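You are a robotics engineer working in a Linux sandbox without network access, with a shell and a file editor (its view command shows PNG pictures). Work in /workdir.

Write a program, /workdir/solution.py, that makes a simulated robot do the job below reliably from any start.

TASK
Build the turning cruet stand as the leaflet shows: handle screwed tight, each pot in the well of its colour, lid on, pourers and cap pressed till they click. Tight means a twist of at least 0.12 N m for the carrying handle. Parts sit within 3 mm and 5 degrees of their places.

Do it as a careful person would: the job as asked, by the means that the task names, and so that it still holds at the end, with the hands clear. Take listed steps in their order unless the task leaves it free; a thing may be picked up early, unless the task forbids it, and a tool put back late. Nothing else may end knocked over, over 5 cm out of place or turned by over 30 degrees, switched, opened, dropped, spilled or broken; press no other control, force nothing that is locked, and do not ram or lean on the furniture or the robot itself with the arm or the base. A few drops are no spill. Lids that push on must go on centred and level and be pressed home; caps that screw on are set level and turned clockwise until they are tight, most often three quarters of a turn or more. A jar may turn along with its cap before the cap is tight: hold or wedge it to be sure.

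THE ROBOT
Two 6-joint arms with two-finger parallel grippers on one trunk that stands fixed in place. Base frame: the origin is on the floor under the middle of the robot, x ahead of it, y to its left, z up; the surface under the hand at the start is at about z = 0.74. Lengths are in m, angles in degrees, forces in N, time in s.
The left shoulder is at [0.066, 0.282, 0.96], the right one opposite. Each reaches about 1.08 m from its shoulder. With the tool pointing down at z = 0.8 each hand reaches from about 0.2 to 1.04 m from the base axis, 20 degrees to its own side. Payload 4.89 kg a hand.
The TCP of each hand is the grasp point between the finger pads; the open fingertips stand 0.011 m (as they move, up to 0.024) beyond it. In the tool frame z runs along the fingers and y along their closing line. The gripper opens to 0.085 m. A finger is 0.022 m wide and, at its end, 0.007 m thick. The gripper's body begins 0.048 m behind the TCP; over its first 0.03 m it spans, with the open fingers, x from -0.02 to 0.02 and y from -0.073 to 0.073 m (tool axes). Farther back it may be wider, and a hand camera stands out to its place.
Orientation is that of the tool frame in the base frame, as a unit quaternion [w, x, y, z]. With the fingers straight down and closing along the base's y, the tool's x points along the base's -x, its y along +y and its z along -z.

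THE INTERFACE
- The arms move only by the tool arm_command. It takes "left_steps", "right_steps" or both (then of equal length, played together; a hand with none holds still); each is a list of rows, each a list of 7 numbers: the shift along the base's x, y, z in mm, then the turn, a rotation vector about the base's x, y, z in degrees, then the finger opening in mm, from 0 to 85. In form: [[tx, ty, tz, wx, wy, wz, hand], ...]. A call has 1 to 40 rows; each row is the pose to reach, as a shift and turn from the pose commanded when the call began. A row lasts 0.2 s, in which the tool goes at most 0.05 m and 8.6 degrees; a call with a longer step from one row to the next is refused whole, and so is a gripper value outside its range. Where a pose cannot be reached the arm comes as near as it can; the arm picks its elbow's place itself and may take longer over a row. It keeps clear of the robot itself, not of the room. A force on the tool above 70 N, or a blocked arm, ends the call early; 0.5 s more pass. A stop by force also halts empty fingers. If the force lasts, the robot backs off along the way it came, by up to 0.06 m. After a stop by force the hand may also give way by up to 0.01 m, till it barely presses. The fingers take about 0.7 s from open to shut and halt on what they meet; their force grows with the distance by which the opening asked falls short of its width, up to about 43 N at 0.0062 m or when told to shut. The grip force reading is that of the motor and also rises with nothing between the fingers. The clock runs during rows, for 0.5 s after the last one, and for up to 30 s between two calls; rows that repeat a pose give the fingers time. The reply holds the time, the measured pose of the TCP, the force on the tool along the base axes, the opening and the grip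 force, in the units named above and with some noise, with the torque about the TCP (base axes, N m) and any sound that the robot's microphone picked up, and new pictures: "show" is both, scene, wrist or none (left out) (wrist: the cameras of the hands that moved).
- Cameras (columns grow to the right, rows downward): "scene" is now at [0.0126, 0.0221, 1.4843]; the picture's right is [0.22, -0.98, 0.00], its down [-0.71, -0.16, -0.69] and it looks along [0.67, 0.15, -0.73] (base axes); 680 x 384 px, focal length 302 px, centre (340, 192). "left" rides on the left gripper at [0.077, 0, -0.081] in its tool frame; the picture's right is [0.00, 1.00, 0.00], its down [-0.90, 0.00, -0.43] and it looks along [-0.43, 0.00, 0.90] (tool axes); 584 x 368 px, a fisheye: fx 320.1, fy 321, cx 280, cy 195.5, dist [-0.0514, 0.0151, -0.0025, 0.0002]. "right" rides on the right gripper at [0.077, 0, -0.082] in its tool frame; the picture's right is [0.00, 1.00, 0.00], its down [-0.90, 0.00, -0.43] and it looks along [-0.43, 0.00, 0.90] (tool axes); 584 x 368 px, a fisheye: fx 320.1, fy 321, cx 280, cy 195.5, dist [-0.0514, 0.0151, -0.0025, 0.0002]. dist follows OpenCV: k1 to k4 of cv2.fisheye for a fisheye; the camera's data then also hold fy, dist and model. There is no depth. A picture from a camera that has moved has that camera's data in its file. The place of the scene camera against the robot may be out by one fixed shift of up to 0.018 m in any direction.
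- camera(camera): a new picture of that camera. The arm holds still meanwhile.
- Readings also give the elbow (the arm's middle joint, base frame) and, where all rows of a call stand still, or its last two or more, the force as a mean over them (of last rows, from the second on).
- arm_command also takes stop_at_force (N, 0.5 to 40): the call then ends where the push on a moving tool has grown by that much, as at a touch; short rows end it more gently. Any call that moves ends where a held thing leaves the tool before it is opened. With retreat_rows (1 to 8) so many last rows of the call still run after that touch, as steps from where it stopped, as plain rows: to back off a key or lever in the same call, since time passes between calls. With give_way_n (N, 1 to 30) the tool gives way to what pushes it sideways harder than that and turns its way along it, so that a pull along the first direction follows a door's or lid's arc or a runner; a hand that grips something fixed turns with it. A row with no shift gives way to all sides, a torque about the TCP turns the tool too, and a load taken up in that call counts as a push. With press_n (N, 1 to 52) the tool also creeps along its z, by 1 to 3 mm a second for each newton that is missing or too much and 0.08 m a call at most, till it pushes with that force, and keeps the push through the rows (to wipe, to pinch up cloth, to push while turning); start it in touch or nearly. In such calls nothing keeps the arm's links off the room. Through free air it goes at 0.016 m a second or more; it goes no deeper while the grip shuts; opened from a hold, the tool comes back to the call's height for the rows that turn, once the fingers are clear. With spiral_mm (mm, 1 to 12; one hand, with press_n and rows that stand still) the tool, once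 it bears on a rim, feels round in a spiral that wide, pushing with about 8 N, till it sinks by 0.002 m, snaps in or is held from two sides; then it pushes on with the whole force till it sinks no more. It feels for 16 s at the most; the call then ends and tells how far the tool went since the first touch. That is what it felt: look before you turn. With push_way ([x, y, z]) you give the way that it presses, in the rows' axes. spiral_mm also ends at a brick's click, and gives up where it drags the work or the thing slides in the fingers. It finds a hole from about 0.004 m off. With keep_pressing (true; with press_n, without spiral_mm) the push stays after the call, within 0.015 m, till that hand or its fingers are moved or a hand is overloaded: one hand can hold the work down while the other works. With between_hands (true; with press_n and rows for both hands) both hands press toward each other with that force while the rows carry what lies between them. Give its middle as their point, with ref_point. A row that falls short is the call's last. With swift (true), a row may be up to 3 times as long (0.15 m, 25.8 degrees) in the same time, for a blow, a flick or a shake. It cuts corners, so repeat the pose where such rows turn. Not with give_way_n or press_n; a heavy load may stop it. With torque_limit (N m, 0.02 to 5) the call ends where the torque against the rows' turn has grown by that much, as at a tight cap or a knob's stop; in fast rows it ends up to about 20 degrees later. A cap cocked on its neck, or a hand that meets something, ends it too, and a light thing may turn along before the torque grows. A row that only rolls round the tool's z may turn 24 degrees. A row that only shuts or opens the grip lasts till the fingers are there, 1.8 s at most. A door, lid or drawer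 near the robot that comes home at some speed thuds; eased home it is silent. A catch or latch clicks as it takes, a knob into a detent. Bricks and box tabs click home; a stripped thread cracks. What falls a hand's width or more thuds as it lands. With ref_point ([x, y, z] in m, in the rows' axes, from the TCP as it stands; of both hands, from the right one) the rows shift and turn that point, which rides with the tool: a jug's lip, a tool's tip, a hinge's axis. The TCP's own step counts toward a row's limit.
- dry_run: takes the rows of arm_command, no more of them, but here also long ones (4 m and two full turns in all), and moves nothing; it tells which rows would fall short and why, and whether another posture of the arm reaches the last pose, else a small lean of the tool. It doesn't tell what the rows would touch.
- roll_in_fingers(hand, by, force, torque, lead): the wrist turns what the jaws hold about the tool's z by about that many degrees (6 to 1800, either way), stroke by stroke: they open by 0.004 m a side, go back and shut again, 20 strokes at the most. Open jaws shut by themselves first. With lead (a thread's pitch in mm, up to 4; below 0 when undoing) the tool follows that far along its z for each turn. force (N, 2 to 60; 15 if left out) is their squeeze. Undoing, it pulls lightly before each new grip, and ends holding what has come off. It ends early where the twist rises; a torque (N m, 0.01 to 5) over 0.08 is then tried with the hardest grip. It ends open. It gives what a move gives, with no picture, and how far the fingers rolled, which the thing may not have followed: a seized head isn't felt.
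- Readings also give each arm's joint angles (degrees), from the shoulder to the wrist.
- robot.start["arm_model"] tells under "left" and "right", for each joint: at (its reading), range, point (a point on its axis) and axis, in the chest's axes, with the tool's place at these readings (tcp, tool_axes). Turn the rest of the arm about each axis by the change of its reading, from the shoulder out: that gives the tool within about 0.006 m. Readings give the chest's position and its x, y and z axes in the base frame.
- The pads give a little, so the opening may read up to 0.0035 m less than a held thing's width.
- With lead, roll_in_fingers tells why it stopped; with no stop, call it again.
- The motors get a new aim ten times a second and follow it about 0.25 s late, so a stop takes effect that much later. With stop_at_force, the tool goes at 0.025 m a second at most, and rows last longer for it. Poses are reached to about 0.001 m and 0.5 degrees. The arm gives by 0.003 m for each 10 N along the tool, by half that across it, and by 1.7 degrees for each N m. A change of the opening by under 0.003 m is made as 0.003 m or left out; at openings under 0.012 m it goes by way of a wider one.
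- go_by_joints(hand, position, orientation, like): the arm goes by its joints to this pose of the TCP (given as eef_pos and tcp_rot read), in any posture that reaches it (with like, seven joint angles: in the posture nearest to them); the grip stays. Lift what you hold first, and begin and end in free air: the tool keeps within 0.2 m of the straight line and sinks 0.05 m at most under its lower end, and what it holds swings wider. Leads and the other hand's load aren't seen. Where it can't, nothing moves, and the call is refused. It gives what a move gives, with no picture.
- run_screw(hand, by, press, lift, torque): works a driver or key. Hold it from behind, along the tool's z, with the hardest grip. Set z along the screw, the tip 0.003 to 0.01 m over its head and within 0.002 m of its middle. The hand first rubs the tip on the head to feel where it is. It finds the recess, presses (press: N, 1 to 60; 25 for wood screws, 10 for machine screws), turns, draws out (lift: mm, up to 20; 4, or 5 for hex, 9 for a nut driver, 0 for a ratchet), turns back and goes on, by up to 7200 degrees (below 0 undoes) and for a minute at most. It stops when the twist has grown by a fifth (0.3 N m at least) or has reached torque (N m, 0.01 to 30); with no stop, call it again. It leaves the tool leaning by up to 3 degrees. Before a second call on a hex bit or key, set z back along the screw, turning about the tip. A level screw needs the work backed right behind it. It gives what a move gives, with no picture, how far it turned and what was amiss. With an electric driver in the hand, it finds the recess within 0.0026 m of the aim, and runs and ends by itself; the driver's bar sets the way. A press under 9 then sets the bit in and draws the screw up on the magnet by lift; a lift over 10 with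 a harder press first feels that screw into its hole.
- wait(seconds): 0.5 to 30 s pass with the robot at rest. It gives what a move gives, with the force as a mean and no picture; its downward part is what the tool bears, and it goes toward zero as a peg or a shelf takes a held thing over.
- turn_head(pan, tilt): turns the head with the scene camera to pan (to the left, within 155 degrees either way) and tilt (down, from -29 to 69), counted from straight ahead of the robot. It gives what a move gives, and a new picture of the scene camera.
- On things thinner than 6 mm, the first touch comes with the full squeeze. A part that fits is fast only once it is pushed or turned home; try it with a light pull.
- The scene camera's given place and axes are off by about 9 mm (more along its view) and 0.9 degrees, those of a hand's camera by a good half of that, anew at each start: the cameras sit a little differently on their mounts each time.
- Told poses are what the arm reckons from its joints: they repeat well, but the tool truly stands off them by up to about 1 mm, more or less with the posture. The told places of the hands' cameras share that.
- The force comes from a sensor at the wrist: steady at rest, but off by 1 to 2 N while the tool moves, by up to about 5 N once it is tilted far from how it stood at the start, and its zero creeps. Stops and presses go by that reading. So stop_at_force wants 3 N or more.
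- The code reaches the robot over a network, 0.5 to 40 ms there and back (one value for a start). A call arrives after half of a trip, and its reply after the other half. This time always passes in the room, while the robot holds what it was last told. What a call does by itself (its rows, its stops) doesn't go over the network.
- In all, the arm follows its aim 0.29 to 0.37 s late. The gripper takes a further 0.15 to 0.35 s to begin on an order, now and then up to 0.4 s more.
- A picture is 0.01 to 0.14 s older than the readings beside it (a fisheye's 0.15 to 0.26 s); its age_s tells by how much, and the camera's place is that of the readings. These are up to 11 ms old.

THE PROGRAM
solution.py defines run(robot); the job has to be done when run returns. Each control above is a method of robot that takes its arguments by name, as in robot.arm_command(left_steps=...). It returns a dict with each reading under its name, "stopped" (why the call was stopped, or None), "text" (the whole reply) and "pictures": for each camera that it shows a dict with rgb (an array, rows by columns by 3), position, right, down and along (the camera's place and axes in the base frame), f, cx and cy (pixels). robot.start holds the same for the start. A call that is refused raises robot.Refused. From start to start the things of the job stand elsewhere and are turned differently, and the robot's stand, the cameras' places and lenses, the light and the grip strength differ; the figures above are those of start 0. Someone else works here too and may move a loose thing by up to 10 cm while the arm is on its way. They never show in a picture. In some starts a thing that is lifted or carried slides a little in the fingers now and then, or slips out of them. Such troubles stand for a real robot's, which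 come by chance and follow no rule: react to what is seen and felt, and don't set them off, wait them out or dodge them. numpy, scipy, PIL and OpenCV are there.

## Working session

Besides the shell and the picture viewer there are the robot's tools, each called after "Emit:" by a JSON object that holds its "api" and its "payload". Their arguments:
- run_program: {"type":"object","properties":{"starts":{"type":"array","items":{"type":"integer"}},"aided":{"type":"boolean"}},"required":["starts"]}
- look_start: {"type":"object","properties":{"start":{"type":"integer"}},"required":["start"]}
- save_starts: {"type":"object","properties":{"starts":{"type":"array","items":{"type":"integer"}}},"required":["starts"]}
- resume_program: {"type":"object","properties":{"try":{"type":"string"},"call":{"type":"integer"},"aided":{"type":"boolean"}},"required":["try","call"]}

Start 0 reads:
time_s: 0.0
left_eef_pos: [0.6525, 0.3122, 1.0862]
left_tcp_rot: [-0.001, 0.0, 1.0, 0.001]
left_force: [0.0, 0.0, 0.0]
left_ft_torque: [0.0, 0.0, 0.0]
left_finger_gap: 0.0852
left_finger_force: 0.1
left_joint angles: [-2.5, 13.4, 0.0, 83.3, 96.6, 90.1, -2.6]
left_elbow: [0.1579, 0.4169, 1.3738]
right_eef_pos: [0.5866, -0.2271, 1.027]
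right_tcp_rot: [0.0, 0.0, 1.0, 0.0]
right_force: [0.0, 0.0, 0.0]
right_ft_torque: [0.0, 0.0, 0.0]
right_finger_gap: 0.0852
right_finger_force: 0.2
right_joint angles: [6.3, 9.3, 0.0, 97.1, 106.3, 90.0, 6.2]
right_elbow: [0.127, -0.4059, 1.3792]
chest position: [0.0, 0.0, 0.9599]
chest axes: [[1.0, 0.0, 0.0], [0.0, 1.0, 0.0], [0.0, 0.0, 1.0]]
head pan, tilt: [12.6, 46.7]
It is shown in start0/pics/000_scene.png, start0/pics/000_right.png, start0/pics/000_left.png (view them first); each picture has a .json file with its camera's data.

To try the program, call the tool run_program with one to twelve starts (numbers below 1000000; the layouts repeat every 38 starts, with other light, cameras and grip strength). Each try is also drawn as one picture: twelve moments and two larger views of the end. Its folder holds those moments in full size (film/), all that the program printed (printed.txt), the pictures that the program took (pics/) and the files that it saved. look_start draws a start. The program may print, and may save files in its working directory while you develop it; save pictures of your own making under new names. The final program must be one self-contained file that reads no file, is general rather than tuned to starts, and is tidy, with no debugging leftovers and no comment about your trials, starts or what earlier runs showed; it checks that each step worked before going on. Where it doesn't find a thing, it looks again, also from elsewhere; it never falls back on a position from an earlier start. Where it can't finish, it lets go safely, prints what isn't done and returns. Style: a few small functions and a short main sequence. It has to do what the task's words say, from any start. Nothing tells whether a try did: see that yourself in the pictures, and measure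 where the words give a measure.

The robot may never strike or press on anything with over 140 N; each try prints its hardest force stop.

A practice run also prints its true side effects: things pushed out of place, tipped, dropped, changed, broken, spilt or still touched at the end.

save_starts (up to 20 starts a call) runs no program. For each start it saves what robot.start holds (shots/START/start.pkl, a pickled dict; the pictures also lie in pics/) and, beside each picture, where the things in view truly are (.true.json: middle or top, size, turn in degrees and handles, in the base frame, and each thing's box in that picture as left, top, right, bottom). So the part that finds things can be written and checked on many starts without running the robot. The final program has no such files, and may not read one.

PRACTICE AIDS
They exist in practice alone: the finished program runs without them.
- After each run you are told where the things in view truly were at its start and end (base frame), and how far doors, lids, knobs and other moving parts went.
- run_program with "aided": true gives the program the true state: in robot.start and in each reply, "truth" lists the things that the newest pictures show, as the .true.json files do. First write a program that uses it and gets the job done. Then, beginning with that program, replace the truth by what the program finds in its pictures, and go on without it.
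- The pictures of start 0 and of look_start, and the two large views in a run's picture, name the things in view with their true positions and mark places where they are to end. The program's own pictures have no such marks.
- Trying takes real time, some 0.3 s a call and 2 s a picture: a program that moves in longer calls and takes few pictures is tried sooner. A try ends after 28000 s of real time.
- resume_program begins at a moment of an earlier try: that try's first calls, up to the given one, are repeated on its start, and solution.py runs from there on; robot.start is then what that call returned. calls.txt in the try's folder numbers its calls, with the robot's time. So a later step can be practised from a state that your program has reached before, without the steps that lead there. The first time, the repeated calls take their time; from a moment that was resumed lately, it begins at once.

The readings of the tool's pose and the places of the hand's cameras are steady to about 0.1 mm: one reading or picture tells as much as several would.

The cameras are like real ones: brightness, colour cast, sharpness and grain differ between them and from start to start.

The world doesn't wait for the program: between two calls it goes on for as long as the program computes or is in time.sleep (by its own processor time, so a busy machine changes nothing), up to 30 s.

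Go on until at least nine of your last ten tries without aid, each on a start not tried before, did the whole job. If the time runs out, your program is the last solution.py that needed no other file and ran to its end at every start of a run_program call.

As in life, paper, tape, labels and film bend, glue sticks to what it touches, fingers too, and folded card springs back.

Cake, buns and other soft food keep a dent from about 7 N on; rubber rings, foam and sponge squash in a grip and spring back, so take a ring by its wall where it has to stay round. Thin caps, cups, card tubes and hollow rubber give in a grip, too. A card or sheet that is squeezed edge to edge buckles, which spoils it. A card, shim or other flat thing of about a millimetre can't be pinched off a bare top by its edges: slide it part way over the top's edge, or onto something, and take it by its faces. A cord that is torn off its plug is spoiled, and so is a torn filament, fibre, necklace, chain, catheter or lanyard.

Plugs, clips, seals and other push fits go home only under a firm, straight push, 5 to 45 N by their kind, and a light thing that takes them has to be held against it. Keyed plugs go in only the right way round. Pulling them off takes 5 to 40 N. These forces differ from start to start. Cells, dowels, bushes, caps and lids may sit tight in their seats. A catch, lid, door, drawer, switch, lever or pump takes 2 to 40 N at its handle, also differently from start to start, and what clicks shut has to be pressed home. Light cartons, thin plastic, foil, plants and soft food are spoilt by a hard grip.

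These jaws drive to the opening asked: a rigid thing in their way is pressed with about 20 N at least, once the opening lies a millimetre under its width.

```bash
cd /workdir; ls -laR . | head -50; cat start0/pics/*.json | head -100; nproc; free -g; python3 -V; pip list 2>/dev/null | head -50
```

```text
.:
total 16
drwxr-xr-x  4 agent agent 4096 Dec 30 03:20 .
drwxr-xr-x 22 root  root  4096 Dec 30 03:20 ..
drwxr-xr-x  2 agent agent 4096 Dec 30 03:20 pics
drwxr-xr-x  3 agent agent 4096 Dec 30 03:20 start0

./pics:
total 8
drwxr-xr-x 2 agent agent 4096 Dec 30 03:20 .
drwxr-xr-x 4 agent agent 4096 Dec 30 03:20 ..

./start0:
total 12
drwxr-xr-x 3 agent agent 4096 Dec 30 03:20 .
drwxr-xr-x 4 agent agent 4096 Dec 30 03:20 ..
drwxr-xr-x 2 agent agent 4096 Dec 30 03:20 pics

./start0/pics:
total 940
drwxr-xr-x 2 agent agent   4096 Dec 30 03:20 .
drwxr-xr-x 3 agent agent   4096 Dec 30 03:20 ..
-rw-r--r-- 1 agent agent    271 Jan  1  1970 000_left.json
-rw-r--r-- 1 agent agent 285304 Jan  1  1970 000_left.png
-rw-r--r-- 1 agent agent    273 Jan  1  1970 000_right.json
-rw-r--r-- 1 agent agent 286675 Jan  1  1970 000_right.png
-rw-r--r-- 1 agent agent    198 Jan  1  1970 000_scene.json
-rw-r--r-- 1 agent agent 364632 Jan  1  1970 000_scene.png
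{"position": [0.5762, 0.3127, 1.1675], "right": [0.0004, 1.0, 0.001], "down": [0.9025, -0.0008, 0.4308], "along": [0.4308, 0.0008, -0.9025], "f": 320.1, "cx": 280.0, "cy": 195.5, "fy": 321.0, "dist": [-0.0514, 0.0151, -0.0025, 0.0002], "model": "fisheye", "age_s": 0.223}{"position": [0.5089, -0.2268, 1.1085], "right": [-0.0014, 1.0, 0.0001], "down": [0.9021, 0.0012, 0.4315], "along": [0.4315, 0.0006, -0.9021], "f": 320.1, "cx": 280.0, "cy": 195.5, "fy": 321.0, "dist": [-0.0514, 0.0151, -0.0025, 0.0002], "model": "fisheye", "age_s": 0.203}{"position": [0.0126, 0.0221, 1.4843], "right": [0.2188, -0.9758, 0.0], "down": [-0.7097, -0.1592, -0.6862], "along": [0.6696, 0.1502, -0.7274], "f": 301.5, "cx": 340.0, "cy": 192.0, "age_s": 0.114}2
               total        used        free      shared  buff/cache   available
Mem:               3           0           3           0           0           3
Swap:              0           0           0
Python 3.13.15
```

View /workdir/start0/pics/000_scene.png

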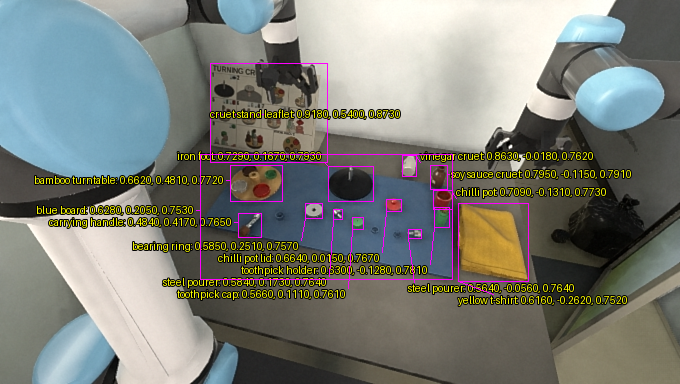

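View /workdir/start0/pics/000_right.png

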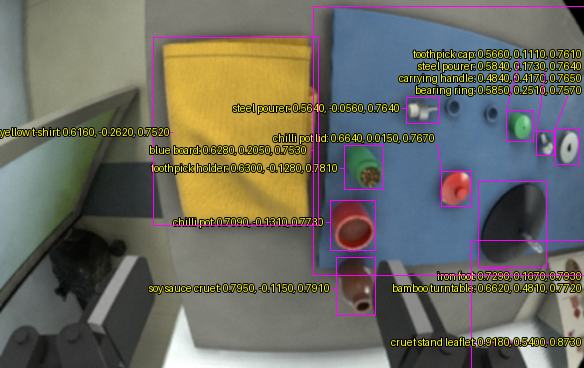

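View /workdir/start0/pics/000_left.png

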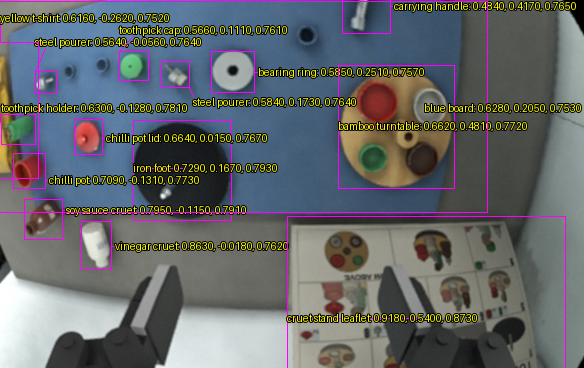

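Emit:
{"api": "save_starts", "payload": {"starts": [0,1,2,3,4,5,6,7,8,9,10,11,12,13,14,15,16,17,18,19]}}

```text
shots/0: start.pkl, pics/000_scene.true.json, pics/000_right.true.json, pics/000_left.true.json
shots/1: start.pkl, pics/000_scene.true.json, pics/000_right.true.json, pics/000_left.true.json
shots/2: start.pkl, pics/000_scene.true.json, pics/000_right.true.json, pics/000_left.true.json
shots/3: start.pkl, pics/000_scene.true.json, pics/000_right.true.json, pics/000_left.true.json
shots/4: start.pkl, pics/000_scene.true.json, pics/000_right.true.json, pics/000_left.true.json
shots/5: start.pkl, pics/000_scene.true.json, pics/000_right.true.json, pics/000_left.true.json
shots/6: start.pkl, pics/000_scene.true.json, pics/000_right.true.json, pics/000_left.true.json
shots/7: start.pkl, pics/000_scene.true.json, pics/000_right.true.json, pics/000_left.true.json
shots/8: start.pkl, pics/000_scene.true.json, pics/000_right.true.json, pics/000_left.true.json
shots/9: start.pkl, pics/000_scene.true.json, pics/000_right.true.json, pics/000_left.true.json
shots/10: start.pkl, pics/000_scene.true.json, pics/000_right.true.json, pics/000_left.true.json
shots/11: start.pkl, pics/000_scene.true.json, pics/000_right.true.json, pics/000_left.true.json
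shots/12: start.pkl, pics/000_scene.true.json, pics/000_right.true.json, pics/000_left.true.json
shots/13: start.pkl, pics/000_scene.true.json, pics/000_right.true.json, pics/000_left.true.json
shots/14: start.pkl, pics/000_scene.true.json, pics/000_right.true.json, pics/000_left.true.json
shots/15: start.pkl, pics/000_scene.true.json, pics/000_right.true.json, pics/000_left.true.json
shots/16: start.pkl, pics/000_scene.true.json, pics/000_right.true.json, pics/000_left.true.json
shots/17: start.pkl, pics/000_scene.true.json, pics/000_right.true.json, pics/000_left.true.json
shots/18: start.pkl, pics/000_scene.true.json, pics/000_right.true.json, pics/000_left.true.json
shots/19: start.pkl, pics/000_scene.true.json, pics/000_right.true.json, pics/000_left.true.json
```

Emit:
{"api": "look_start", "payload": {"start": 1}}

```text
time_s: 0.0
left_eef_pos: [0.5792, 0.275, 1.0498]
left_tcp_rot: [0.0, -0.001, 1.0, 0.0]
left_force: [0.0, 0.0, 0.0]
left_ft_torque: [0.0, 0.0, 0.0]
left_finger_gap: 0.0853
left_finger_force: 0.1
left_joint angles: [1.2, 5.5, 0.0, 97.9, 103.5, 90.0, 1.3]
left_elbow: [0.1009, 0.4121, 1.3831]
right_eef_pos: [0.6039, -0.1864, 1.0168]
right_tcp_rot: [0.0, 0.0, 1.0, 0.0]
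right_force: [0.0, 0.0, 0.0]
right_ft_torque: [0.0, 0.0, 0.0]
right_finger_gap: 0.0853
right_finger_force: 0.2
right_joint angles: [10.2, 13.8, 0.0, 93.1, 106.9, 90.0, 10.2]
right_elbow: [0.159, -0.3951, 1.3728]
chest position: [-0.0, -0.0, 0.9599]
chest axes: [[1.0, 0.0, 0.0], [0.0, 1.0, 0.0], [0.0, 0.0, 1.0]]
head pan, tilt: [20.1, 47.7]
pictures: runs/002_start1/pics/000_scene.png, runs/002_start1/pics/000_right.png, runs/002_start1/pics/000_left.png
```

```bash
cd /workdir; ls shots/0 shots/0/pics; cat shots/0/pics/000_scene.true.json; echo; python3 -c "
import pickle
s=pickle.load(open('shots/0/start.pkl','rb'))
for k,v in s.items():
    if k=='pictures':
        for c,p in v.items(): print(c,{a:(b if a!='rgb' else b.shape) for a,b in p.items()})
    else: print(k,v)
"; python3 -c "import cv2,scipy,numpy;print(cv2.__version__,scipy.__version__,numpy.__version__)"; python3 -c "import matplotlib"; python3 -c "import mujoco"; python3 -c "import sklearn"; python3 -c "import torch"; which gcc g++
```

```text
shots/0:
pics
start.pkl

shots/0/pics:
000_left.json
000_left.png
000_left.true.json
000_right.json
000_right.png
000_right.true.json
000_scene.json
000_scene.png
000_scene.true.json
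{"time_s": 0.0, "things": [{"name": "iron foot", "centre": [0.729, 0.167, 0.793], "size": [0.15, 0.15, 0.081], "yaw": 88.0, "tilt": 0, "foot_top_z": [0.752, 0.833], "box": [328, 166, 373, 201]}, {"name": "bearing ring", "centre": [0.585, 0.251, 0.757], "size": [0.052, 0.052, 0.01], "yaw": 156.0, "tilt": 0, "foot_top_z": [0.752, 0.762], "box": [305, 203, 322, 218]}, {"name": "bamboo turntable", "centre": [0.662, 0.481, 0.772], "size": [0.172, 0.172, 0.04], "yaw": -180.0, "tilt": 0, "foot_top_z": [0.752, 0.791], "box": [230, 165, 282, 201]}, {"name": "soy sauce cruet", "centre": [0.795, -0.115, 0.791], "size": [0.044, 0.044, 0.078], "yaw": 27.0, "tilt": 0, "foot_top_z": [0.752, 0.83], "box": [430, 165, 447, 189]}, {"name": "vinegar cruet", "centre": [0.863, -0.018, 0.762], "size": [0.044, 0.044, 0.078], "yaw": 88.0, "tilt": 90, "foot_top_z": [0.735, 0.789], "box": [402, 155, 416, 176]}, {"name": "chilli pot", "centre": [0.709, -0.131, 0.773], "size": [0.048, 0.048, 0.042], "yaw": 21.0, "tilt": 0, "foot_top_z": [0.752, 0.794], "box": [433, 190, 452, 209]}, {"name": "chilli pot lid", "centre": [0.664, 0.015, 0.767], "size": [0.048, 0.048, 0.03], "yaw": 171.0, "tilt": 0, "foot_top_z": [0.752, 0.782], "box": [386, 199, 401, 211]}, {"name": "toothpick holder", "centre": [0.63, -0.128, 0.781], "size": [0.032, 0.032, 0.059], "yaw": -3.0, "tilt": 0, "foot_top_z": [0.752, 0.811], "box": [434, 207, 449, 227]}, {"name": "carrying handle", "centre": [0.484, 0.417, 0.765], "size": [0.03, 0.03, 0.084], "yaw": -10.0, "tilt": 84, "foot_top_z": [0.746, 0.784], "box": [238, 213, 261, 237]}, {"name": "steel pourer", "centre": [0.584, 0.173, 0.764], "size": [0.025, 0.025, 0.036], "yaw": -35.0, "tilt": 90, "foot_top_z": [0.752, 0.777], "box": [333, 209, 342, 219]}, {"name": "steel pourer", "centre":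 [0.564, -0.056, 0.764], "size": [0.025, 0.025, 0.036], "yaw": 6.0, "tilt": 90, "foot_top_z": [0.752, 0.777], "box": [408, 229, 421, 238]}, {"name": "toothpick cap", "centre": [0.566, 0.111, 0.761], "size": [0.034, 0.034, 0.019], "yaw": -17.0, "tilt": 0, "foot_top_z": [0.752, 0.771], "box": [352, 217, 363, 229]}, {"name": "yellow t-shirt", "centre": [0.616, -0.262, 0.752], "corners": [[0.491, -0.191, 0.742], [0.495, -0.353, 0.751], [0.715, -0.335, 0.758], [0.711, -0.19, 0.77]], "top_z": 0.779, "own_corners": [[0.491, -0.191, 0.742], [0.504, -0.188, 0.752], [0.592, -0.272, 0.756], [0.597, -0.288, 0.745]], "lies_open": 0.25, "neck": [0.518, -0.333, 0.749], "box": [458, 203, 528, 281]}, {"name": "blue board", "centre": [0.628, 0.205, 0.753], "size": [0.74, 0.34, 0.026], "yaw": -90.0, "tilt": 0, "foot_top_z": [0.74, 0.766], "box": [200, 154, 452, 279]}, {"name": "cruet stand leaflet", "centre": [0.918, 0.54, 0.873], "size": [0.42, 0.193, 0.265], "yaw": -90.0, "tilt": 0, "foot_top_z": [0.74, 1.005], "box": [210, 63, 327, 162]}]}
stopped None
text time_s: 0.0
left_eef_pos: [0.6525, 0.3122, 1.0862]
left_tcp_rot: [-0.001, 0.0, 1.0, 0.001]
left_force: [0.0, 0.0, 0.0]
left_ft_torque: [0.0, 0.0, 0.0]
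left_finger_gap: 0.0852
left_finger_force: 0.1
left_joint angles: [-2.5, 13.4, 0.0, 83.3, 96.6, 90.1, -2.6]
left_elbow: [0.1579, 0.4169, 1.3738]
right_eef_pos: [0.5866, -0.2271, 1.027]
right_tcp_rot: [0.0, 0.0, 1.0, 0.0]
right_force: [0.0, 0.0, 0.0]
right_ft_torque: [0.0, 0.0, 0.0]
right_finger_gap: 0.0852
right_finger_force: 0.2
right_joint angles: [6.3, 9.3, 0.0, 97.1, 106.3, 90.0, 6.2]
right_elbow: [0.127, -0.4059, 1.3792]
chest position: [0.0, 0.0, 0.9599]
chest axes: [[1.0, 0.0, 0.0], [0.0, 1.0, 0.0], [0.0, 0.0, 1.0]]
head pan, tilt: [12.6, 46.7]
time_s 0.0
left_eef_pos [0.6525, 0.3122, 1.0862]
left_tcp_rot [-0.001, 0.0, 1.0, 0.001]
left_force [0.0, 0.0, 0.0]
left_ft_torque [0.0, 0.0, 0.0]
left_finger_gap 0.0852
left_finger_force 0.1
left_joint angles [-2.5, 13.4, 0.0, 83.3, 96.6, 90.1, -2.6]
left_elbow [0.1579, 0.4169, 1.3738]
right_eef_pos [0.5866, -0.2271, 1.027]
right_tcp_rot [0.0, 0.0, 1.0, 0.0]
right_force [0.0, 0.0, 0.0]
right_ft_torque [0.0, 0.0, 0.0]
right_finger_gap 0.0852
right_finger_force 0.2
right_joint angles [6.3, 9.3, 0.0, 97.1, 106.3, 90.0, 6.2]
right_elbow [0.127, -0.4059, 1.3792]
chest position [0.0, 0.0, 0.9599]
chest axes [[1.0, 0.0, 0.0], [0.0, 1.0, 0.0], [0.0, 0.0, 1.0]]
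head pan, tilt [12.6, 46.7]
scene {'position': array([0.0126, 0.0221, 1.4843]), 'right': array([ 0.2188, -0.9758,  0.    ]), 'down': array([-0.7097, -0.1592, -0.6862]), 'along': array([ 0.6696,  0.1502, -0.7274]), 'f': 301.5, 'cx': 340.0, 'cy': 192.0, 'age_s': 0.114, 'rgb': (384, 680, 3)}
right {'position': array([ 0.5089, -0.2268,  1.1085]), 'right': array([-1.4e-03,  1.0e+00,  1.0e-04]), 'down': array([0.9021, 0.0012, 0.4315]), 'along': array([ 4.315e-01,  6.000e-04, -9.021e-01]), 'f': 320.1, 'cx': 280.0, 'cy': 195.5, 'fy': 321.0, 'dist': array([-0.0514,  0.0151, -0.0025,  0.0002]), 'model': 'fisheye', 'age_s': 0.203, 'rgb': (368, 584, 3)}
left {'position': array([0.5762, 0.3127, 1.1675]), 'right': array([4.e-04, 1.e+00, 1.e-03]), 'down': array([ 9.025e-01, -8.000e-04,  4.308e-01]), 'along': array([ 4.308e-01,  8.000e-04, -9.025e-01]), 'f': 320.1, 'cx': 280.0, 'cy': 195.5, 'fy': 321.0, 'dist': array([-0.0514,  0.0151, -0.0025,  0.0002]), 'model': 'fisheye', 'age_s': 0.223, 'rgb': (368, 584, 3)}
arm_model {'left': {'at': [-2.51, 13.36, 0.0, 83.26, 96.57, 90.06, -2.56], 'range': [[-170.0, 170.0], [-95.0, 112.0], [0.0, 0.0], [2.0, 164.0], [-66.0, 273.0], [-170.0, 170.0], [-175.0, 175.0]], 'point': [[0.06, 0.42, 0.0], [0.066, 0.2821, 0.0], [0.066, 0.2821, 0.0], [0.1584, 0.4173, 0.4135], [0.5474, 0.4343, 0.3683], [0.553, 0.3075, 0.3683], [0.6528, 0.3119, 0.2682]], 'axis': [[0.0, 0.0, -1.0], [-0.0438, 0.999, 0.0], [0.0, 0.0, 0.0], [-0.0438, 0.999, 0.0], [0.0438, -0.999, 0.0], [0.999, 0.0438, -0.0008], [0.0009, -0.0011, 1.0]], 'slides': [False, False, False, False, False, False, False], 'tcp': [0.6527, 0.3121, 0.1262], 'tool_axes': [[-1.0, 0.0009, 0.0009], [0.0009, 1.0, 0.0011], [-0.0009, 0.0011, -1.0]]}, 'right': {'at': [6.29, 9.28, 0.0, 97.07, 106.33, 89.99, 6.25], 'range':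 [[-170.0, 170.0], [-95.0, 112.0], [0.0, 0.0], [2.0, 164.0], [-66.0, 273.0], [-170.0, 170.0], [-175.0, 175.0]], 'point': [[0.06, -0.42, 0.0], [0.0449, -0.2828, 0.0], [0.0449, -0.2828, 0.0], [0.1274, -0.4055, 0.4194], [0.5013, -0.3643, 0.3091], [0.4873, -0.2381, 0.3091], [0.5867, -0.2271, 0.2091]], 'axis': [[0.0, 0.0, 1.0], [-0.1096, 0.994, 0.0], [0.0, 0.0, 0.0], [-0.1096, 0.994, 0.0], [0.1096, -0.994, 0.0], [-0.994, -0.1096, 0.0003], [-0.0003, 0.0001, -1.0]], 'slides': [False, False, False, False, False, False, False], 'tcp': [0.5866, -0.2271, 0.067], 'tool_axes': [[-1.0, -0.0009, 0.0003], [-0.0009, 1.0, 0.0001], [-0.0003, 0.0001, -1.0]]}}
4.12.0 1.16.1 2.3.5Traceback (most recent call last):
  File "<string>", line 1, in <module>
    import matplotlib
ModuleNotFoundError: No module named 'matplotlib'
Traceback (most recent call last):
  File "<string>", line 1, in <module>
    import sklearn
ModuleNotFoundError: No module named 'sklearn'
Traceback (most recent call last):
  File "<string>", line 1, in <module>
    import torch
ModuleNotFoundError: No module named 'torch'
which: no gcc in (/usr/local/sbin:/usr/local/bin:/usr/sbin:/usr/bin:/sbin:/bin)
which: no g++ in (/usr/local/sbin:/usr/local/bin:/usr/sbin:/usr/bin:/sbin:/bin)
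```

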